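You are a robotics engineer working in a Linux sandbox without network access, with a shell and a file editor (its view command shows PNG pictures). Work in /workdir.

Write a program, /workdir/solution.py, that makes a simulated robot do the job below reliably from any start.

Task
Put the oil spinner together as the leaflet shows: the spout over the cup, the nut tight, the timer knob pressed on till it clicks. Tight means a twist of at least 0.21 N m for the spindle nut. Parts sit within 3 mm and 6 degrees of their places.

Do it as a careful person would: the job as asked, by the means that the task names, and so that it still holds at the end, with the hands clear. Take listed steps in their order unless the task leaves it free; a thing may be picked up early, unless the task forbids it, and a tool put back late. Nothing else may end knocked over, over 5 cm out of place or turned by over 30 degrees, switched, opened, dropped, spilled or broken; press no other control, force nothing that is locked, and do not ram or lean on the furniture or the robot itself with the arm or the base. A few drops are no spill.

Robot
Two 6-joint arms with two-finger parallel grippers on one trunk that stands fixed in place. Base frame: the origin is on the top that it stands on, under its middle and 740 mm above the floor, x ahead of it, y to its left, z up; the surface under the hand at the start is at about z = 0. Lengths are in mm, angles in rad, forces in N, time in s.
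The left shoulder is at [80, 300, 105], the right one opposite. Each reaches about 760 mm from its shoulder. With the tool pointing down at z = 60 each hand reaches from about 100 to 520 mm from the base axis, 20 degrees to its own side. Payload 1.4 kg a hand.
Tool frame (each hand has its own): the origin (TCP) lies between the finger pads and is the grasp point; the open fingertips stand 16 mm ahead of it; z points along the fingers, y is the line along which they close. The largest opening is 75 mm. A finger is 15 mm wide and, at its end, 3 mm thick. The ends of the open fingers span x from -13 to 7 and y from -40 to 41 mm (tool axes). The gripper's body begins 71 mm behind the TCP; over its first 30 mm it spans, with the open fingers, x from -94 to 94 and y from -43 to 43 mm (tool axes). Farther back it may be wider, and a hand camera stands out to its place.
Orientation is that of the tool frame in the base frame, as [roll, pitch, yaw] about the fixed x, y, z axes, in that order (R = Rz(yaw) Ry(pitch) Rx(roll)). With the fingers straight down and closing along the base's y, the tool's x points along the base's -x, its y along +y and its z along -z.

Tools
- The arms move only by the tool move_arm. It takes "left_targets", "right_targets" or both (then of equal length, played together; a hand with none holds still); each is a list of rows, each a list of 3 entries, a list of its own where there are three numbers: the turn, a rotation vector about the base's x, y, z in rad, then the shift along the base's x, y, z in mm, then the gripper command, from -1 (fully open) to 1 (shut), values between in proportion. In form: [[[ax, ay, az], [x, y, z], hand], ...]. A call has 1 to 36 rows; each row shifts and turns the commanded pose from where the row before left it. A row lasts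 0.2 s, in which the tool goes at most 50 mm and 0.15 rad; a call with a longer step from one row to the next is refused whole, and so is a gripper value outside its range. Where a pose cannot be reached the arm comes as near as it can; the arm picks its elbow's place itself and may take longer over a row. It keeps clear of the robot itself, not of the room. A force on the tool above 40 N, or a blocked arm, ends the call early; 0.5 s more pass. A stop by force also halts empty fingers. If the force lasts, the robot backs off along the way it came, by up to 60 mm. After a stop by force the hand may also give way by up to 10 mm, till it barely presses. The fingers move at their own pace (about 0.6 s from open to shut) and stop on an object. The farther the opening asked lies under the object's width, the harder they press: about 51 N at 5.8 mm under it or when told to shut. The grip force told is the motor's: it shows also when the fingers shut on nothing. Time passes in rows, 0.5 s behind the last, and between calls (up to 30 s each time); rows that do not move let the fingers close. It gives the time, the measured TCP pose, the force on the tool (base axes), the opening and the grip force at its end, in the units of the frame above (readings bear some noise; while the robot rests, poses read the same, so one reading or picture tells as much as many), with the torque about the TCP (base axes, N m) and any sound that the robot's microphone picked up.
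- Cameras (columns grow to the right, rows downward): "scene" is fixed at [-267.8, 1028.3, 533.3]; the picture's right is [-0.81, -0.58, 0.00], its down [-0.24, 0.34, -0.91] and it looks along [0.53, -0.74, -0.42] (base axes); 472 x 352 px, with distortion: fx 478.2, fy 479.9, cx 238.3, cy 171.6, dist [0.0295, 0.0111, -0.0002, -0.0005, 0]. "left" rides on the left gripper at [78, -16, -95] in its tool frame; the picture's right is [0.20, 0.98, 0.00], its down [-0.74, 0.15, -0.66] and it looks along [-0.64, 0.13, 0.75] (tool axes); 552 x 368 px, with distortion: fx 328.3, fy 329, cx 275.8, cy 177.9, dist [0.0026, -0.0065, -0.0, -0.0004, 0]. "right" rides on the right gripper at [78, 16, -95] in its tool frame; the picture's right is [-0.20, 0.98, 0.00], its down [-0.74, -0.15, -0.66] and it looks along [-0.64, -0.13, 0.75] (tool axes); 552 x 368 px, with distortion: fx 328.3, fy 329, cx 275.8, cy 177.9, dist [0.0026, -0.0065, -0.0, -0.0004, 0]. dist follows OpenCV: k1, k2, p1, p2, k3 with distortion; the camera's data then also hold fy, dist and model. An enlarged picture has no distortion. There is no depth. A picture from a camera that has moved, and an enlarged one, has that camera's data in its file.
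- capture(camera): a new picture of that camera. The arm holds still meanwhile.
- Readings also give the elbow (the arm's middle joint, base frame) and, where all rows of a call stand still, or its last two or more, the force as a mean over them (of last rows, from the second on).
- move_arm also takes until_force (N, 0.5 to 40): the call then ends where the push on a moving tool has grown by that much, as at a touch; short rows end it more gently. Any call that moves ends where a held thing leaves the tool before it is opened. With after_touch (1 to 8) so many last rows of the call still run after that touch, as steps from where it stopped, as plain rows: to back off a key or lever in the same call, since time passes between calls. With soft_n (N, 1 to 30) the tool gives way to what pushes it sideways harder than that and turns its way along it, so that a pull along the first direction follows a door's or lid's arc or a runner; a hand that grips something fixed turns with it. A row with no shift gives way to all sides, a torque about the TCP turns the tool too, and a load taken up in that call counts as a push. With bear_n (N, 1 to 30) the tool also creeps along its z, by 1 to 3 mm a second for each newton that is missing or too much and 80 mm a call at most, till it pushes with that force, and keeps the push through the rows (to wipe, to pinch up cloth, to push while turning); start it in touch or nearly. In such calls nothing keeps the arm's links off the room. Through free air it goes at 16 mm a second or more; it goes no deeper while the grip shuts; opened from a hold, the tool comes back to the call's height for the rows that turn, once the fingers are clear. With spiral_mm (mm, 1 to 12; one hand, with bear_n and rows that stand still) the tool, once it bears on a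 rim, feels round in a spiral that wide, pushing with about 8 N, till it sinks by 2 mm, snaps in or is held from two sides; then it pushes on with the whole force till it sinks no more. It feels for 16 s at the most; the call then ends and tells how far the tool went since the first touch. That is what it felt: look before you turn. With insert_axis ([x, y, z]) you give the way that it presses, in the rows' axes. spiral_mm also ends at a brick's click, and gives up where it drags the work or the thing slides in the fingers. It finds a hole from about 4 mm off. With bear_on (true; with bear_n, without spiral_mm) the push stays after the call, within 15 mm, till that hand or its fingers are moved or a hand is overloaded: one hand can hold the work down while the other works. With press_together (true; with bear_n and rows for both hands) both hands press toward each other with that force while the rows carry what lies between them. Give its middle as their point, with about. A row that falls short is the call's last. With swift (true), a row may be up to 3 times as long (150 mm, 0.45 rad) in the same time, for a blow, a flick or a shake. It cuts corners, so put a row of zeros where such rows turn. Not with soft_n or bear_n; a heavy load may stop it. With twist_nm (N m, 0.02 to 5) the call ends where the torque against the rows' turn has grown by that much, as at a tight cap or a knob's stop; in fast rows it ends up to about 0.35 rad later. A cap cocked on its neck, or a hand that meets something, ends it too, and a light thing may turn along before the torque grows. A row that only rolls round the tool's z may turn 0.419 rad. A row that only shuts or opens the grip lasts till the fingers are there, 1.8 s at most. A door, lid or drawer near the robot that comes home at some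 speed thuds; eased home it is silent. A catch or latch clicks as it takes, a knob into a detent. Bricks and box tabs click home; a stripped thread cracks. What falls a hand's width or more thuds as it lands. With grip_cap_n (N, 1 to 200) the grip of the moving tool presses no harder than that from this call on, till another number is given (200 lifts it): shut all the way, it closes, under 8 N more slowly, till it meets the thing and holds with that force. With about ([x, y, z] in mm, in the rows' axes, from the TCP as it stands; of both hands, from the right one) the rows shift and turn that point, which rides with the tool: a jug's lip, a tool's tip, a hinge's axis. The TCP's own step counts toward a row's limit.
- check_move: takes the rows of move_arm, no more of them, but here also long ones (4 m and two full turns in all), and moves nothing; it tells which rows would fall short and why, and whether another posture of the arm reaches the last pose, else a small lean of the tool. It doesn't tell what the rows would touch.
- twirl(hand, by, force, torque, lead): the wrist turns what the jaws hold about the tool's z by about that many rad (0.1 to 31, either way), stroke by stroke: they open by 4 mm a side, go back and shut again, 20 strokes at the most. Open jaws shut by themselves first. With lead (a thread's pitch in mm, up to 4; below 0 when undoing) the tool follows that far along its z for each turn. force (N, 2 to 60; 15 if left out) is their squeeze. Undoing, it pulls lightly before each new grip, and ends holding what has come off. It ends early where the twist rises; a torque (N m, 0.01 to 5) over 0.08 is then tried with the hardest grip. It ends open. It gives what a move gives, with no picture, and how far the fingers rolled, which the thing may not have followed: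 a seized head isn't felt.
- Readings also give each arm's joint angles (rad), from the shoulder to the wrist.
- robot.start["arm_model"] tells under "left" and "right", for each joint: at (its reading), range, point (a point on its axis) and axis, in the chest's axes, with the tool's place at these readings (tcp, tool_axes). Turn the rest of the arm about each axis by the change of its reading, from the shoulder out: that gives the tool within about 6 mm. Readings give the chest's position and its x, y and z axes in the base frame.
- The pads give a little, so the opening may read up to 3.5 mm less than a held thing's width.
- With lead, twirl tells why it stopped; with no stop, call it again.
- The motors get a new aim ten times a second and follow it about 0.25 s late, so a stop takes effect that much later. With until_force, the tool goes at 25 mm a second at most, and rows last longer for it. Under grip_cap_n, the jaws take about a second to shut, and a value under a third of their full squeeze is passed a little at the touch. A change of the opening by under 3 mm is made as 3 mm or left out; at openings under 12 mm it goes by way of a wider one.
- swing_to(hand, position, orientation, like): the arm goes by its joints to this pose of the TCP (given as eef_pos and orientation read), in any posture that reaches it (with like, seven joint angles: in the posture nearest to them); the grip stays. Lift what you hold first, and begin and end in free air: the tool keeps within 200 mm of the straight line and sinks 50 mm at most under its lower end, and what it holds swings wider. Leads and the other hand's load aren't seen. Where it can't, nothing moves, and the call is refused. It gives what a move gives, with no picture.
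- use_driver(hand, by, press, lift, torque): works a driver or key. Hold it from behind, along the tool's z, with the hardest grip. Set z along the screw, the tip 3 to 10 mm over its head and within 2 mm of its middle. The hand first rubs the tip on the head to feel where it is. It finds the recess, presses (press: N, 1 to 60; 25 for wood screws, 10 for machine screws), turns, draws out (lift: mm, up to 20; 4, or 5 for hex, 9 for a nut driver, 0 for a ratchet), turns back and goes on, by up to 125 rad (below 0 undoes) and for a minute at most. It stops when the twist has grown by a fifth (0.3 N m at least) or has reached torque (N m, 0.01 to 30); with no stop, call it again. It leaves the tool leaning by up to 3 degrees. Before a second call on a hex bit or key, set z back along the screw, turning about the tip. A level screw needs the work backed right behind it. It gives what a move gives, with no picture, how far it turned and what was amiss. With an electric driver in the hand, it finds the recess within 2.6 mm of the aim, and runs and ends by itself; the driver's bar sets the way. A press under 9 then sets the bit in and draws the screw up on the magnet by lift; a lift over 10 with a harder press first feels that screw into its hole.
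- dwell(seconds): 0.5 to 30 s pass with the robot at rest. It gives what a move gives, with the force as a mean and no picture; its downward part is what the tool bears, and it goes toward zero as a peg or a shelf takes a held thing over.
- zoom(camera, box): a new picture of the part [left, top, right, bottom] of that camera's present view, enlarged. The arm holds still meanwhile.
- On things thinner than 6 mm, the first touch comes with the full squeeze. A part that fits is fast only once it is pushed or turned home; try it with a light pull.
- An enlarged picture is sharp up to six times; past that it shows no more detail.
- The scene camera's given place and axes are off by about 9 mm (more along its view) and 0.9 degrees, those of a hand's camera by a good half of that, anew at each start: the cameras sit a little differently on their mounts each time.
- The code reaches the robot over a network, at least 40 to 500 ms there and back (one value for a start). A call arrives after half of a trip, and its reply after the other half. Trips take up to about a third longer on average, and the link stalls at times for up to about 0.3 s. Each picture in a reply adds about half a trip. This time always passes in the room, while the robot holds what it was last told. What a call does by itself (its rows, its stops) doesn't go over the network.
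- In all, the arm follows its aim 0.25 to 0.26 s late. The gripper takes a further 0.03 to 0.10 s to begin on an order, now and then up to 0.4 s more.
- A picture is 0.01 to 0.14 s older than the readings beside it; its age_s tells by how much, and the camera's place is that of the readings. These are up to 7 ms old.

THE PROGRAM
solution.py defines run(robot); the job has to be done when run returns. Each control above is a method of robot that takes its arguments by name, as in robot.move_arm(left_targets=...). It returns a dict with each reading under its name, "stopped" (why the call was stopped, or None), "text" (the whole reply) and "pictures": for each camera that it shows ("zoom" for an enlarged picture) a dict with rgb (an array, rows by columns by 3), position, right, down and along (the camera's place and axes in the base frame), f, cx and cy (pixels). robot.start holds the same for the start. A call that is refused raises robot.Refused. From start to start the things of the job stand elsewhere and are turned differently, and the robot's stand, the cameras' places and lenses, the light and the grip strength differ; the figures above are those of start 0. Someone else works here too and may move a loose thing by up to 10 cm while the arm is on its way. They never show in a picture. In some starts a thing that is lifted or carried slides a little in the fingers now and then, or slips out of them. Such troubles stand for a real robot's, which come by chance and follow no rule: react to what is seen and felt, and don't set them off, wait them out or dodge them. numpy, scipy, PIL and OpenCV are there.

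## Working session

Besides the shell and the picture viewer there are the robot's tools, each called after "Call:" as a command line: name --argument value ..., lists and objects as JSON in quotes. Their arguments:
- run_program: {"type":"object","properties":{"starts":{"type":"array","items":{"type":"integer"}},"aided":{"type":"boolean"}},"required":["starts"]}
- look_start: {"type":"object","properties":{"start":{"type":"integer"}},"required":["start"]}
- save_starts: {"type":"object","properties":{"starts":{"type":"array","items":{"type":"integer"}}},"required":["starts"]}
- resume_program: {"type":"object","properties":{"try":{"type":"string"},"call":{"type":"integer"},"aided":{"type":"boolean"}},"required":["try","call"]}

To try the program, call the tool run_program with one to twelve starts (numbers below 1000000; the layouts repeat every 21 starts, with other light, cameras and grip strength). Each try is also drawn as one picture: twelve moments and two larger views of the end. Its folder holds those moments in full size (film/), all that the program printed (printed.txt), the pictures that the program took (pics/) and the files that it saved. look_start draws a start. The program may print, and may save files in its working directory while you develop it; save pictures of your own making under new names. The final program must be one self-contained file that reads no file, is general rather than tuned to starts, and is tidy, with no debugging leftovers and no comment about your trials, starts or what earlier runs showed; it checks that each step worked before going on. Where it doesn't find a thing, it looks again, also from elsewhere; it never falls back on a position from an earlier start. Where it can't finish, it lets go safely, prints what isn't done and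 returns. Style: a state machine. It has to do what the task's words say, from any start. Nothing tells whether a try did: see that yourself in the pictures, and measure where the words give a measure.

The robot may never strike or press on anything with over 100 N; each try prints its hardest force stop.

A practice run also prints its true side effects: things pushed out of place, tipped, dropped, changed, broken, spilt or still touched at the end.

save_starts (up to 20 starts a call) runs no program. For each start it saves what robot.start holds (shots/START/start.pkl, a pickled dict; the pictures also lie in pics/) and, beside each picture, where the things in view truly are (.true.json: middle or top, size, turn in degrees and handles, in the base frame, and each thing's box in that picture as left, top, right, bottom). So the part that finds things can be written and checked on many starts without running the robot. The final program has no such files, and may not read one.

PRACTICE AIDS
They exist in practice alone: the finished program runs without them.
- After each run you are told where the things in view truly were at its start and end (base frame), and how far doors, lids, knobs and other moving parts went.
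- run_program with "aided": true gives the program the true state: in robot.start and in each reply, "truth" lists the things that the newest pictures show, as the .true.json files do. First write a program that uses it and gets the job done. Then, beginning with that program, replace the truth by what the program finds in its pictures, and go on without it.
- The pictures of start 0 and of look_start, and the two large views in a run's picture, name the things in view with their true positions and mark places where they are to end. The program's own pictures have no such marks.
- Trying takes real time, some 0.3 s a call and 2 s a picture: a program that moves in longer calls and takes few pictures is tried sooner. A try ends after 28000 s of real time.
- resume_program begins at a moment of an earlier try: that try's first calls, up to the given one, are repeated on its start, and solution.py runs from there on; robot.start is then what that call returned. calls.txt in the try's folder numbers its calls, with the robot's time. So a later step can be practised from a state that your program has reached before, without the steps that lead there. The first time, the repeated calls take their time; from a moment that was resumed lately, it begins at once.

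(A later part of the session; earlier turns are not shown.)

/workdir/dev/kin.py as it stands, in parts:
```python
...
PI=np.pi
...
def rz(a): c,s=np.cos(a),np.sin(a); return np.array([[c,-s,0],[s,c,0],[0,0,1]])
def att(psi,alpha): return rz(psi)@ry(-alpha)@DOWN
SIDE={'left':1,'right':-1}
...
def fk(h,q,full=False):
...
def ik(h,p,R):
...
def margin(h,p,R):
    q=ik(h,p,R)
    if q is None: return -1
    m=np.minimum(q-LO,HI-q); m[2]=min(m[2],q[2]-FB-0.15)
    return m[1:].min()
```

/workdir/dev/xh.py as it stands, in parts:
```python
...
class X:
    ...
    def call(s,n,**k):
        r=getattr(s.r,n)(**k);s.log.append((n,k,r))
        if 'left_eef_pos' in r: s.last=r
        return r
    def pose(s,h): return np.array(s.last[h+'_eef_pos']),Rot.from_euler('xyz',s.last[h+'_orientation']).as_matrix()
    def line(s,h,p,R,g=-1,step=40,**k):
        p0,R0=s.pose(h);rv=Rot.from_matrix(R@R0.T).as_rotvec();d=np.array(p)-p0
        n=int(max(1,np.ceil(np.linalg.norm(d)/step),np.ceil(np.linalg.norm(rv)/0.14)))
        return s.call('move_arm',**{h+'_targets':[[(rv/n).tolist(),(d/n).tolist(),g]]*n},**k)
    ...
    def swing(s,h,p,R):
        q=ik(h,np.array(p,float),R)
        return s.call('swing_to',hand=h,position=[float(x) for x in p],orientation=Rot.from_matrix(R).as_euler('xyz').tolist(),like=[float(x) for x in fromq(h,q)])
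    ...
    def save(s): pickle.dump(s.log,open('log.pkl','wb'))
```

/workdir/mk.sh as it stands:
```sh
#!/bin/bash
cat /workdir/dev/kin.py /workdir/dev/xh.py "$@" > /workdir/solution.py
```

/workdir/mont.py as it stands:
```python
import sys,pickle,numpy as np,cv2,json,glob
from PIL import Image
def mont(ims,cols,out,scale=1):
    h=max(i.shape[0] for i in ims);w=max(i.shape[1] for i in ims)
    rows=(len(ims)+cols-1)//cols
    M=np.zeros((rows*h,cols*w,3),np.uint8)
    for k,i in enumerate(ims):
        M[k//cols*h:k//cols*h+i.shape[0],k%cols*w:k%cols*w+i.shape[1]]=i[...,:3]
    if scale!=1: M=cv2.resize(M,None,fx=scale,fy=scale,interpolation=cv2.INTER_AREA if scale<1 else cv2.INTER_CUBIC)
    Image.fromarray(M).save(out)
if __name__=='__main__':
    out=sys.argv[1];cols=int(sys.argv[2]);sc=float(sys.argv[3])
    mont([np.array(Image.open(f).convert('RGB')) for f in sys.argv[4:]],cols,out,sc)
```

View /workdir/m1.png

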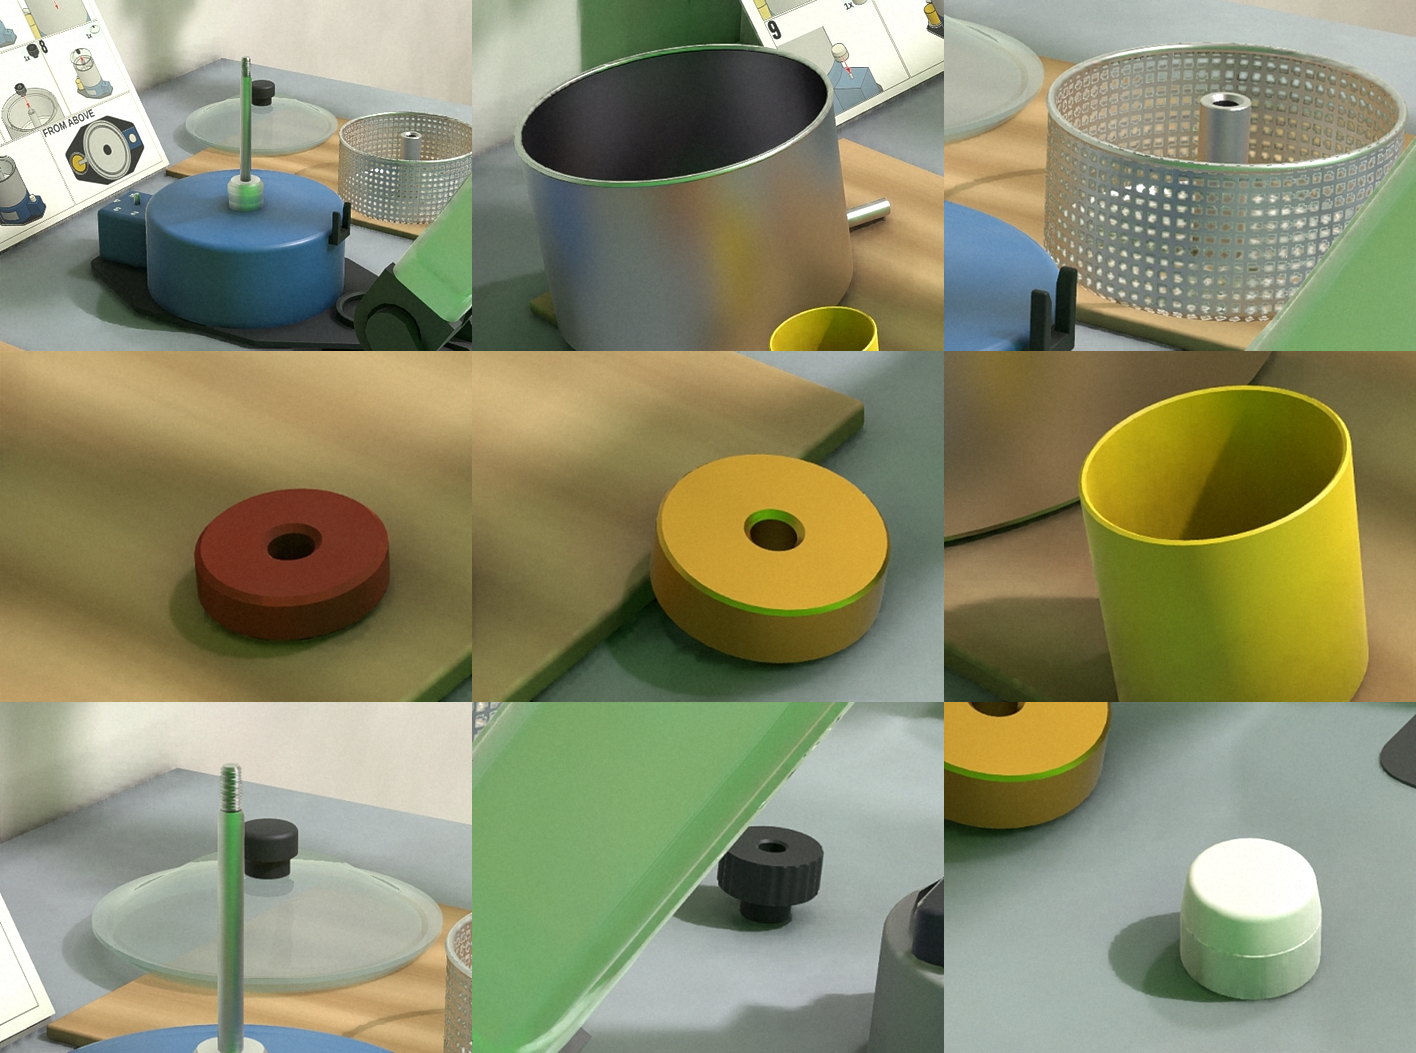

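View /workdir/m2.png

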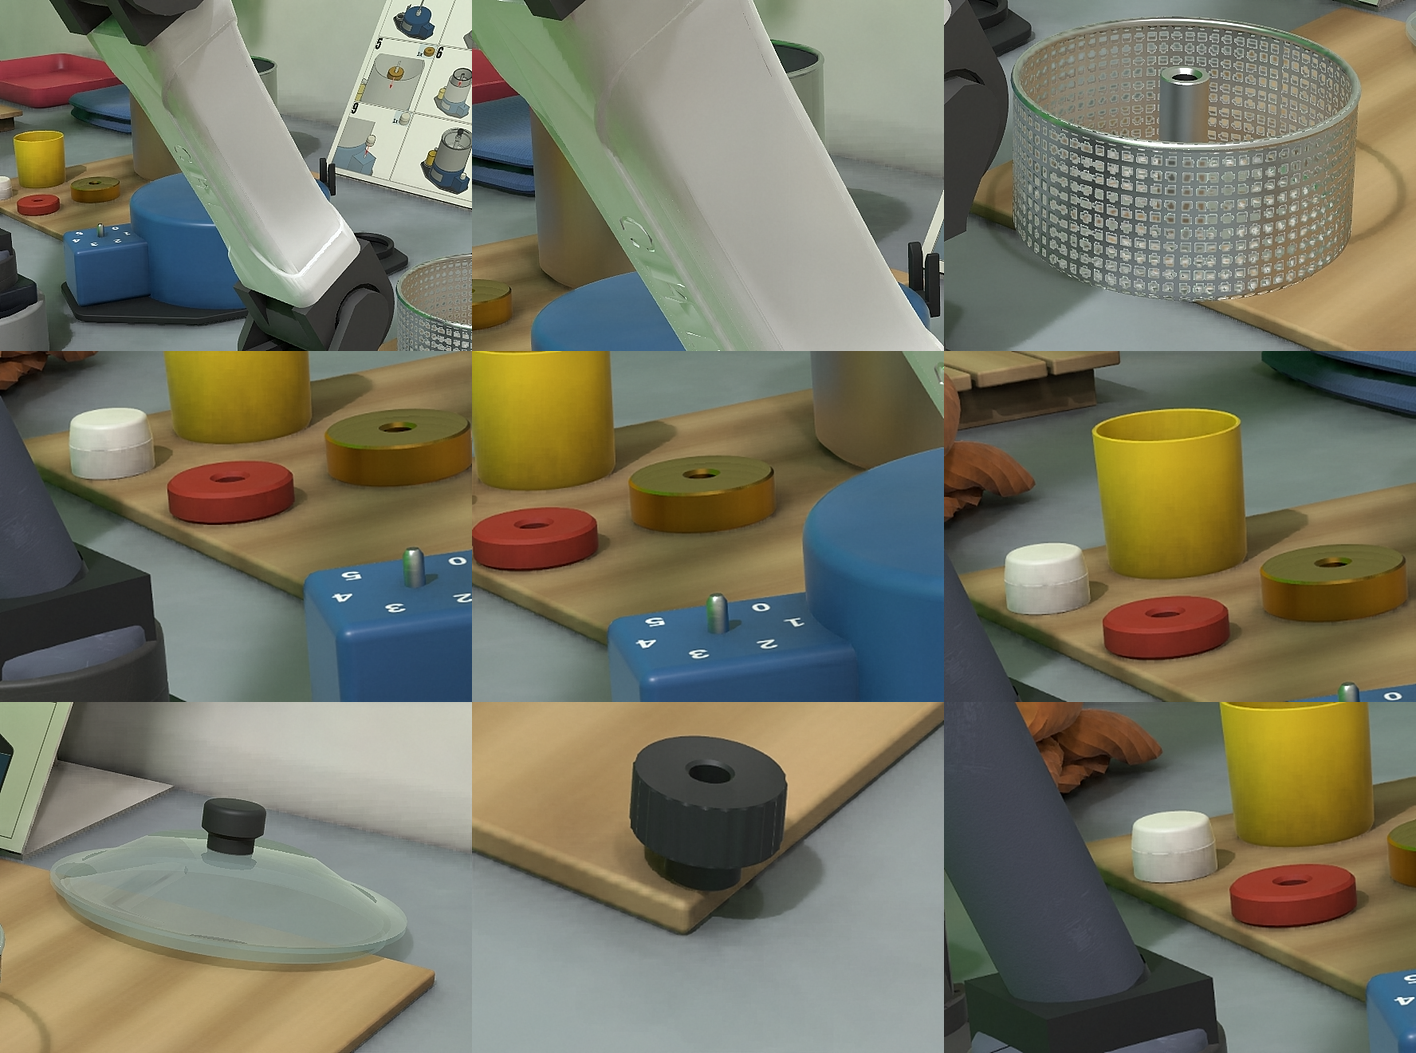

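```bash
cd /workdir/dev; cat > vis.py <<'E'
import numpy as np,cv2,pickle,glob,sys
sys.path.insert(0,'/workdir')
from mont import mont
from kin import *
def proj(c,P):
    q=np.atleast_2d(P)-c['position'];z=q@c['along']
    return np.stack([c['cx']+c['f']*(q@c['right'])/z,c['cy']+c.get('fy',c['f'])*(q@c['down'])/z],1)
def loadcam(f):
    import json
    from PIL import Image
    c={k:(np.array(v) if isinstance(v,list) else v) for k,v in json.load(open(f[:-4]+'.json')).items()};c['rgb']=np.array(Image.open(f).convert('RGB'));return c
E
python3 - <<'E'
from vis import *
ims=[]
for f in ['041','045']:
    c=loadcam(f'../runs/004_start18/pics/{f}_zoom.png')
    P=np.array([333,-48,329.]);R=att(PI/2,PI/2)
    im=cv2.resize(c['rgb'],None,fx=1.5,fy=1.5,interpolation=cv2.INTER_CUBIC);im=(255*(im/255.)**0.6).astype(np.uint8)
    for x in range(-120,121,20):
        u=proj(c,[P+R@[x,0,-260],P+R@[x,0,20]])*1.5;cv2.line(im,tuple(u[0].astype(int)),tuple(u[1].astype(int)),(255,0,0) if x==0 else (0,200,255),1);cv2.putText(im,str(x),tuple(u[1].astype(int)-[35,0]),0,.4,(255,0,0))
    for z in range(-260,21,20):
        u=proj(c,[P+R@[-120,0,z],P+R@[120,0,z]])*1.5;cv2.line(im,tuple(u[0].astype(int)),tuple(u[1].astype(int)),(255,0,0) if z==0 else (0,200,255),1);cv2.putText(im,str(-z),tuple(u[1].astype(int)+[-10,14]),0,.35,(255,0,0))
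    ims.append(im[:480,60:])
mont(ims,2,'../m1.png')
E
```

```text
(no output)
```

View /workdir/m1.png

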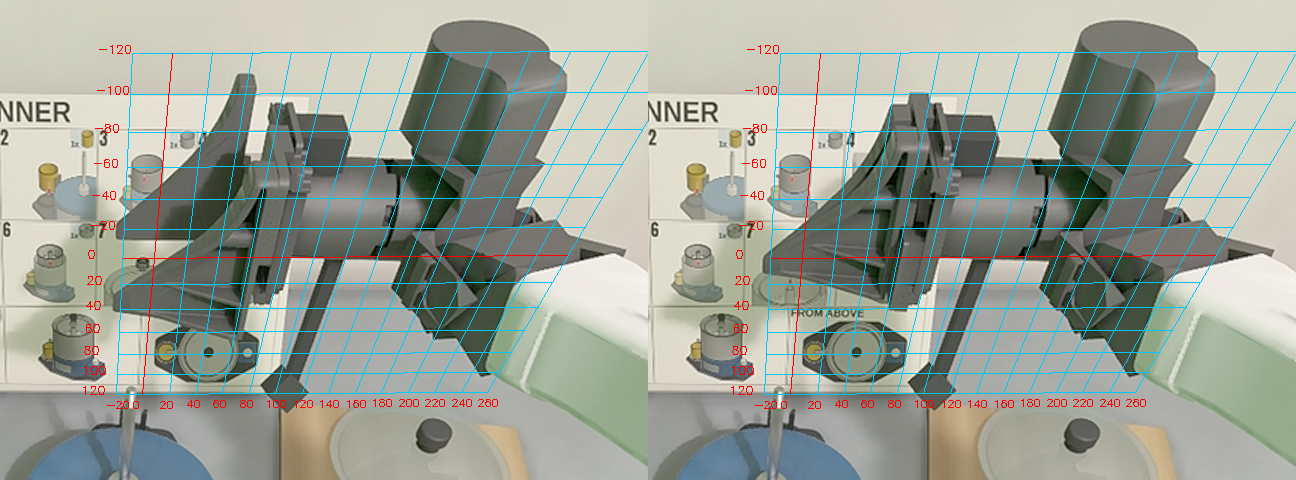

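```bash
cd /workdir; cat > dev/e3.py <<'E'
def run(robot):
    x=X(robot);D=np.radians;rng=np.random.default_rng(0)
    for h in SIDE:
        x.line(h,x.pose(h)[0]+[-10,0,70],att(0,D(15)))
        x.line(h,np.array([380,300*SIDE[h],330]),att(0,D(60)))
    def jmove(h,q1,g=-1):
        q0=ik(h,*x.cmd[h]);n=2
        while True:
            P=[fk(h,q0+(q1-q0)*t) for t in np.linspace(0,1,n+1)]
            rows=[[Rot.from_matrix(b[1]@a[1].T).as_rotvec().tolist(),(b[0]-a[0]).tolist(),g] for a,b in zip(P,P[1:])]
            if all(np.linalg.norm(r[0])<.148 and np.linalg.norm(r[1])<49 for r in rows):break
            n+=1
        rows+=[[[0,0,0],[0,0,0],g]]*2
        for i in range(0,len(rows),36): r=x.call('move_arm',**{h+'_targets':rows[i:i+36]})
        x.cmd[h]=P[-1];r['cmd']=(h,q1)
        if r['stopped'] or 'reach' in r['text']: print(r['stopped'],[l for l in r['text'].split('\n') if 'reach' in l])
    x.cmd={}
    for h in SIDE:
        P=np.array([380,300*SIDE[h],330.]);R=att(0,D(60));x.swing(h,P,R);x.cmd[h]=(P,R)
    c=robot.start['pictures']['scene']
    h='right';P=np.array([300,-60,420.]);ray=P-c['position'];ray/=np.linalg.norm(ray)
    for name in 'yx':
        z=np.cross([0,0,1],ray);z/=np.linalg.norm(z)
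        best=None
        for sg in (1,-1):
            a=sg*ray;R=np.stack([np.cross(a,z),a,z],1) if name=='y' else np.stack([a,np.cross(z,a),z],1)
            m=margin(h,P+R@[0,0,40],R)
            if best is None or m>best[0]: best=(m,R)
        m,R=best;print(name,m);T=P+R@[0,0,40]
        if m<0.02: continue
        for g in (-1,1):
            jmove(h,ik(h,T,R),g)
            q=T+R@[-10,0,-70]-c['position'];u=c['cx']+c['f']*(q@c['right'])/(q@c['along']);v=c['cy']+c['f']*(q@c['down'])/(q@c['along'])
            r=x.call('zoom',camera='scene',box=[int(u-100),int(v-75),int(u+100),int(v+75)]);r['pose']=x.pose(h)
    home={h:ik(h,np.array([330,300*SIDE[h],380.]),att(0,D(60))) for h in SIDE}
    jmove(h,home[h])
    B=np.array([337,-43,90.])
    for h in SIDE:
        got=0
        while got<14:
            sh=np.array([60,300*SIDE[h],0]);az=np.arctan2(*(B-sh)[1::-1])
            if got<9: R=att(az+rng.uniform(-.9,.9),D(rng.uniform(15,65)))
            else: R=att(az+rng.choice([-1,1])*rng.uniform(1.6,2.1),D(rng.uniform(-70,-20)))
            p=B+[0,0,rng.uniform(0,60)]-R@(np.array([78,0,-95])+rng.uniform(260,420)*np.array([-.55,rng.uniform(-.15,.15),.83]))
            if margin(h,p,R)<.1 or p[2]<170: continue
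            q=ik(h,p,R);ok=True
            for t in np.linspace(0,1,15):
                pp,RR,s_,el,w4,w=fk(h,home[h]+(q-home[h])*t,True)
                for k in (pp,pp+RR@[85,0,-100],pp+RR@[-40,0,-80],w,w4):
                    if k[2]<(290 if np.hypot(*(k-B)[:2])<110 else 190) or k[0]>470 or np.hypot(k[0]-30,k[1])<150: ok=False
            if not ok: continue
            jmove(h,q);r=x.call('capture',camera=h);r['read']=x.last;jmove(h,home[h]);got+=1
    x.save()
E
./mk.sh dev/e3.py
```

```text
(no output)
```

Call:
run_program --starts '[18]'

```text
start 18: the simulator could not run this start; take another
```

Call:
run_program --starts '[18]' --aided true

```text
start 18: the simulator could not run this start; take another
```

```bash
cd /workdir; ls runs; ls runs/007*/ runs/007*/pics | head -30
```

```text
002_start6
003_start18
004_start18
005_start0
005_start17
006_start0
006_start17
007_start18
008_start18
runs/007_start18/:
pics
printed.txt
solution.py

runs/007_start18/pics:
000_left.json
000_left.png
000_right.json
000_right.png
000_scene.json
000_scene.png
009_zoom.json
009_zoom.png
012_zoom.json
012_zoom.png
014_zoom.json
014_zoom.png
017_zoom.json
017_zoom.png
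021_left.json
021_left.png
025_left.json
025_left.png
029_left.json
029_left.png
033_left.json
033_left.png
037_left.json
037_left.png
```

```bash
cd /workdir; cat runs/007*/printed.txt | head; ls -l --time-style=full-iso runs/007*/pics/*.png | awk '{print $7,$9}' | tail -4; ls runs/007*/pics/*.png | xargs -n1 basename | tr '\n' ' '; ps aux --sort=-%cpu | head -4; python3 mont.py m1.png 4 0.75 runs/007*/pics/*zoom.png runs/007*/pics/0[2-9]*left.png
```

```text
y 0.5554825238891036
x 0.7075519873668723
00:00:00.000000000 runs/007_start18/pics/041_left.png
00:00:00.000000000 runs/007_start18/pics/045_left.png
00:00:00.000000000 runs/007_start18/pics/049_left.png
00:00:00.000000000 runs/007_start18/pics/053_left.png
000_left.png 000_right.png 000_scene.png 009_zoom.png 012_zoom.png 014_zoom.png 017_zoom.png 021_left.png 025_left.png 029_left.png 033_left.png 037_left.png 041_left.png 045_left.png 049_left.png 053_left.png USER       PID %CPU %MEM    VSZ   RSS TTY      STAT START   TIME COMMAND
root         1  0.1  0.3  64624 12528 ?        S<Ll 05:33   1:36 /process_api --firecracker-init --addr 0.0.0.0:2024 --max-ws-buffer-size 32768 --block-local-connections --log-vsock-port 5002 --control-vsock-port 5001 --listen-vsock-port 2024 --tcp-readiness-only --auth-required
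root      1576  0.0  0.0      0     0 ?        I    21:24   0:00 [kdamond.0]
```

View /workdir/m1.png

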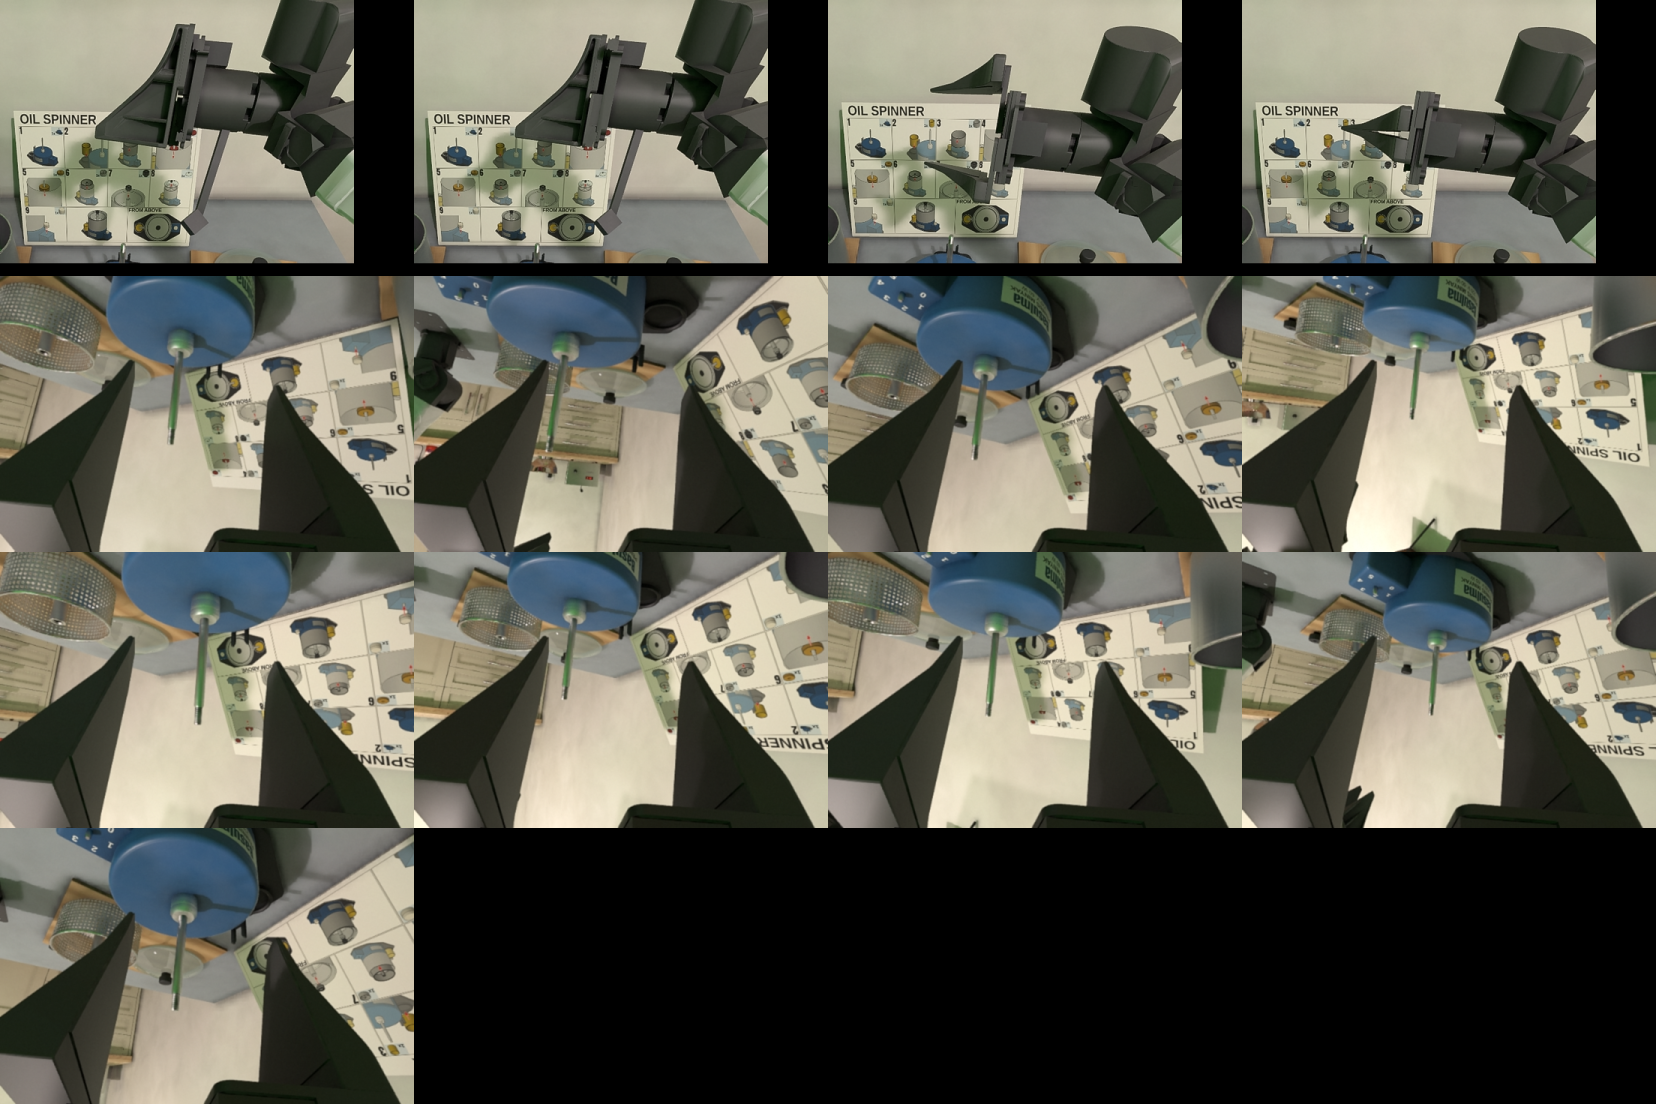

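```bash
cd /workdir/dev; cat > a1.py <<'E'
from vis import *
from scipy.optimize import least_squares
np.set_printoptions(precision=1,suppress=True,linewidth=170)
sift=cv2.SIFT_create(contrastThreshold=0.01)
def feat(c,s=1):
    g=cv2.cvtColor(c['rgb'],cv2.COLOR_RGB2GRAY);g=cv2.resize(g,None,fx=s,fy=s,interpolation=cv2.INTER_CUBIC)
    k,d=sift.detectAndCompute(g,None);return (np.array([p.pt for p in k])+.5)/s-.5,d
S=[loadcam(f) for f in sorted(glob.glob('../runs/003_start18/pics/00[1-4]_zoom.png'))]
F=[feat(c) for c in S]
rays=np.vstack([c['along']+np.outer((u[:,0]-c['cx'])/c['f'],c['right'])+np.outer((u[:,1]-c['cy'])/c['f'],c['down']) for c,(u,d) in zip(S,F)]);DS=np.vstack([d for u,d in F])
o=S[0]['position']
def pts(t,x0=549):
    n=np.array([np.cos(t),0,-np.sin(t)]);return o+rays*((np.array([x0,0,0])-o)@n/(rays@n))[:,None]
H=[loadcam(f) for f in sorted(glob.glob('../runs/007_start18/pics/0[2-9]*left.png'))]
M=[]
for c in H:
    u,d=feat(c,2);m=[a for a,b in cv2.BFMatcher().knnMatch(d,DS,k=2) if a.distance<.85*b.distance]
    M.append((u[[a.queryIdx for a in m]],np.array([a.trainIdx for a in m])))
P=pts(np.radians(27))
for c,(u,i) in zip(H,M):
    K=np.array([[c['f'],0,c['cx']],[0,c['fy'],c['cy']],[0,0,1]]);Rc=np.stack([c['right'],c['down'],c['along']])
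    Hm,inl=cv2.findHomography(P[i][:,1:],u,cv2.RANSAC,1.5);inl=inl.ravel()>0
    def res(x):
        R=Rc@Rot.from_rotvec(x[:3]).as_matrix().T;q=(P[i][inl]-c['position']-x[3:])@R.T
        return ((q@K.T)[:,:2]/q[:,2:]-u[inl]).ravel()
    s=least_squares(res,np.zeros(6),loss='soft_l1',f_scale=.5)
    Mc=np.array([[.2,.98,0],[-.74,.15,-.66],[-.643,.133,.754]]);Rt=Rot.from_matrix(Rc.T@Mc).as_matrix();pt=c['position']-Rt@[78,-16,-95]
    dR=Rot.from_rotvec(s.x[:3]).as_matrix();e=c['position']+s.x[3:]+dR@(pt-c['position'])-pt
    q=ik('left',pt,Rt);Rz=rz(q[0])
    print(inl.sum(),'rms%.2f'%np.std(s.fun),'q',np.degrees(q).round(),'rot tool',np.degrees(Rt.T@s.x[:3]),'arm',np.degrees(Rz.T@s.x[:3]),'dtcp arm',Rz.T@e)
ims=[]
for f in ['009','014']:
    c=loadcam(f'../runs/007_start18/pics/{f}_zoom.png');im=cv2.resize(c['rgb'],None,fx=2,fy=2,interpolation=cv2.INTER_CUBIC);im=(255*(im/255.)**0.6).astype(np.uint8)[40:660,220:760].copy()
    print('mm/px',(np.array([300,-60,420])-c['position'])@c['along']/c['f']/2)
    ims.append(im)
mont(ims,2,'../m1.png')
E
timeout 200 python3 a1.py
```

```text
110 rms0.61 q [-56. -16.  98.  65.   5.  10.] rot tool [-4.2 -0.6  3.9] arm [ 5.7  0.5 -1. ] dtcp arm [  1.1   5.1 -22.9]
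59 rms0.47 q [-21.   9.  79.  75. -33. -61.] rot tool [-2.4  2.7  2.9] arm [ 3.9 -2.2 -0.9] dtcp arm [ -1.2  -1.7 -17.2]
80 rms0.50 q [-37. -10.  90.  75.  -9. -21.] rot tool [-4.4  0.9  3.2] arm [ 5.3 -1.3 -0.9] dtcp arm [  0.8   1.3 -23.1]
75 rms0.55 q [-16. -45. 118.  69. -28. -32.] rot tool [-3.1  0.   4.2] arm [ 3.9 -3.4 -0.7] dtcp arm [  4.6   4.  -28.2]
67 rms0.54 q [-59. -13. 102.  55.   7.   9.] rot tool [-4.2  0.1  4.1] arm [ 5.7  1.2 -0.7] dtcp arm [ -0.6   5.3 -22.4]
76 rms0.54 q [-23. -16.  95.  72. -24. -37.] rot tool [-3.3  1.3  3.5] arm [ 4.4 -2.3 -0.7] dtcp arm [  1.2   0.9 -22.7]
70 rms0.59 q [-61. -36. 118.  58.  12.  14.] rot tool [-4.4 -1.5  4.9] arm [ 6.7  0.6 -0.7] dtcp arm [ -0.4   7.9 -31.8]
69 rms0.44 q [-32. -36. 107.  76. -18. -26.] rot tool [-3.7  1.   3.8] arm [ 5.  -1.8 -0.8] dtcp arm [  2.9   4.3 -27.1]
52 rms0.40 q [-42.   1.  80.  77. -11. -25.] rot tool [-3.9  2.5  2.5] arm [ 5.2  0.1 -0.6] dtcp arm [  1.3  -1.4 -15.9]
mm/px 0.42188347402597404
mm/px 0.4219748105650574
```

View /workdir/m1.png

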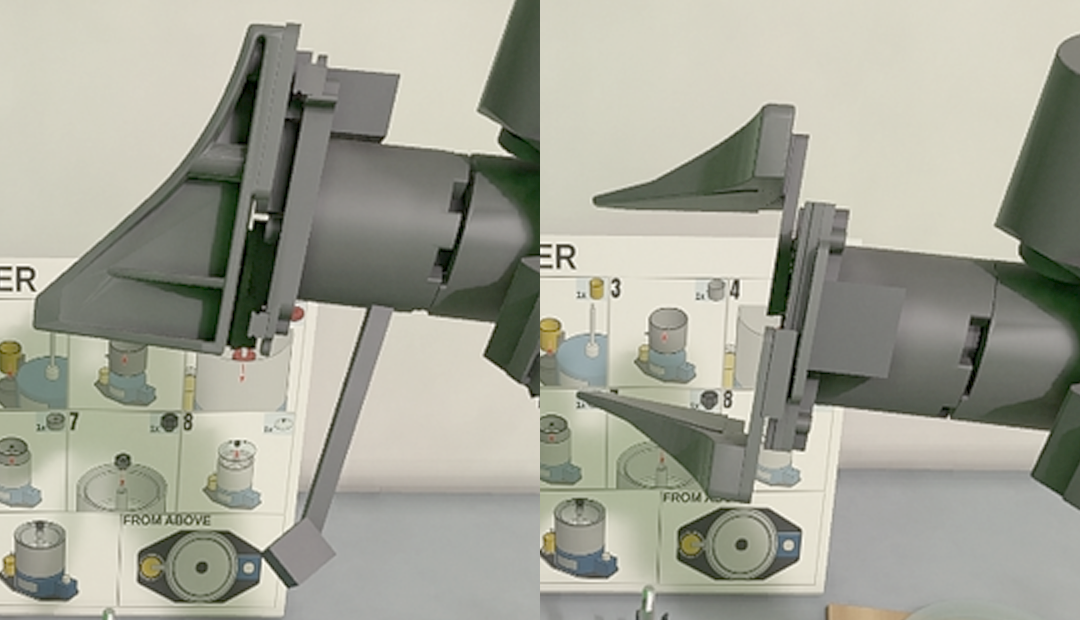

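```bash
cd /workdir/dev; sed -n '1,/^P=pts/p' a1.py > a2.py; cat >> a2.py <<'E'
Mc=np.array([[.2,.98,0],[-.74,.15,-.66],[-.643,.133,.754]]);Dt=[]
for c,(u,i) in zip(H,M):
    Hm,inl=cv2.findHomography(P[i][:,1:],u,cv2.RANSAC,1.5);inl=inl.ravel()>0
    Rc=np.stack([c['right'],c['down'],c['along']]);Rt=Rot.from_matrix(Rc.T@Mc).as_matrix();pt=c['position']-Rt@[78,-16,-95]
    Dt.append((u[inl],i[inl],ik('left',pt,Rt),Rc@Rt))
K=np.array([[c['f'],0,c['cx']],[0,c['fy'],c['cy']],[0,0,1]])
def run(sj,st,sp,name):
    def res(x):
        P=pts(np.radians(27)+x[0],549+x[1]*100);P=(P-o)@Rot.from_rotvec(x[2:5]).as_matrix().T+o+x[5:8]*100
        out=[x[:8]/[.1,.1,.012,.012,.012,.06,.06,.06],x[8:14]/sj,x[14:20]/st,(x[20:].reshape(-1,6)/sp).ravel()]
        for k,(u,i,q,Mm) in enumerate(Dt):
            p,R=fk('left',q+x[8:14]);e=x[14:20]+x[20+6*k:26+6*k];p=p+R@e[3:]*100;R=R@Rot.from_rotvec(e[:3]).as_matrix()
            w=((P[i]-p)@R-[78,-16,-95])@Mm.T;out.append(((w@K.T)[:,:2]/w[:,2:]-u).ravel()/.6)
        return np.concatenate(out)
    s=least_squares(res,np.zeros(20+6*len(Dt)),max_nfev=15);x=s.x
    print(name,'cost',round(s.cost),'tilt',np.degrees(x[0]).round(1),'joint',np.degrees(x[8:14]),'tool',np.degrees(x[14:17]),x[17:20]*100)
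    e=x[20:].reshape(-1,6);print('  resid rot',np.degrees(e[:,:3]).std(0),'pos',e[:,3:].std(0)*100)
sp=np.array([.005]*3+[.02]*3)
run(1e-5,np.array([.1]*3+[.1]*3),sp,'tool');run(.05,np.array([.008]*3+[.03]*3),sp,'joint');run(.05,np.array([.1]*6),sp,'both')
E
timeout 200 python3 a2.py
```

```text
tool cost 324 tilt 3.5 joint [ 0.  0.  0.  0.  0. -0.] tool [-1.1  0.1  1. ] [-2.6  1.2  7.5]
  resid rot [0.4 0.2 0.3] pos [1.7 0.7 1.8]
joint cost 294 tilt 3.6 joint [ 0.   1.2  0.6  0.3  1.5 -1.9] tool [-0.2  0.   0. ] [-1.   2.   1.1]
  resid rot [0.1 0.2 0.1] pos [0.6 0.5 0.9]
both cost 294 tilt 3.6 joint [-0.1  1.2  0.5  0.3  1.5 -0.6] tool [-0.2  0.1  1.3] [-1.6  4.4  2.4]
  resid rot [0.1 0.2 0.1] pos [0.6 0.5 0.8]
```

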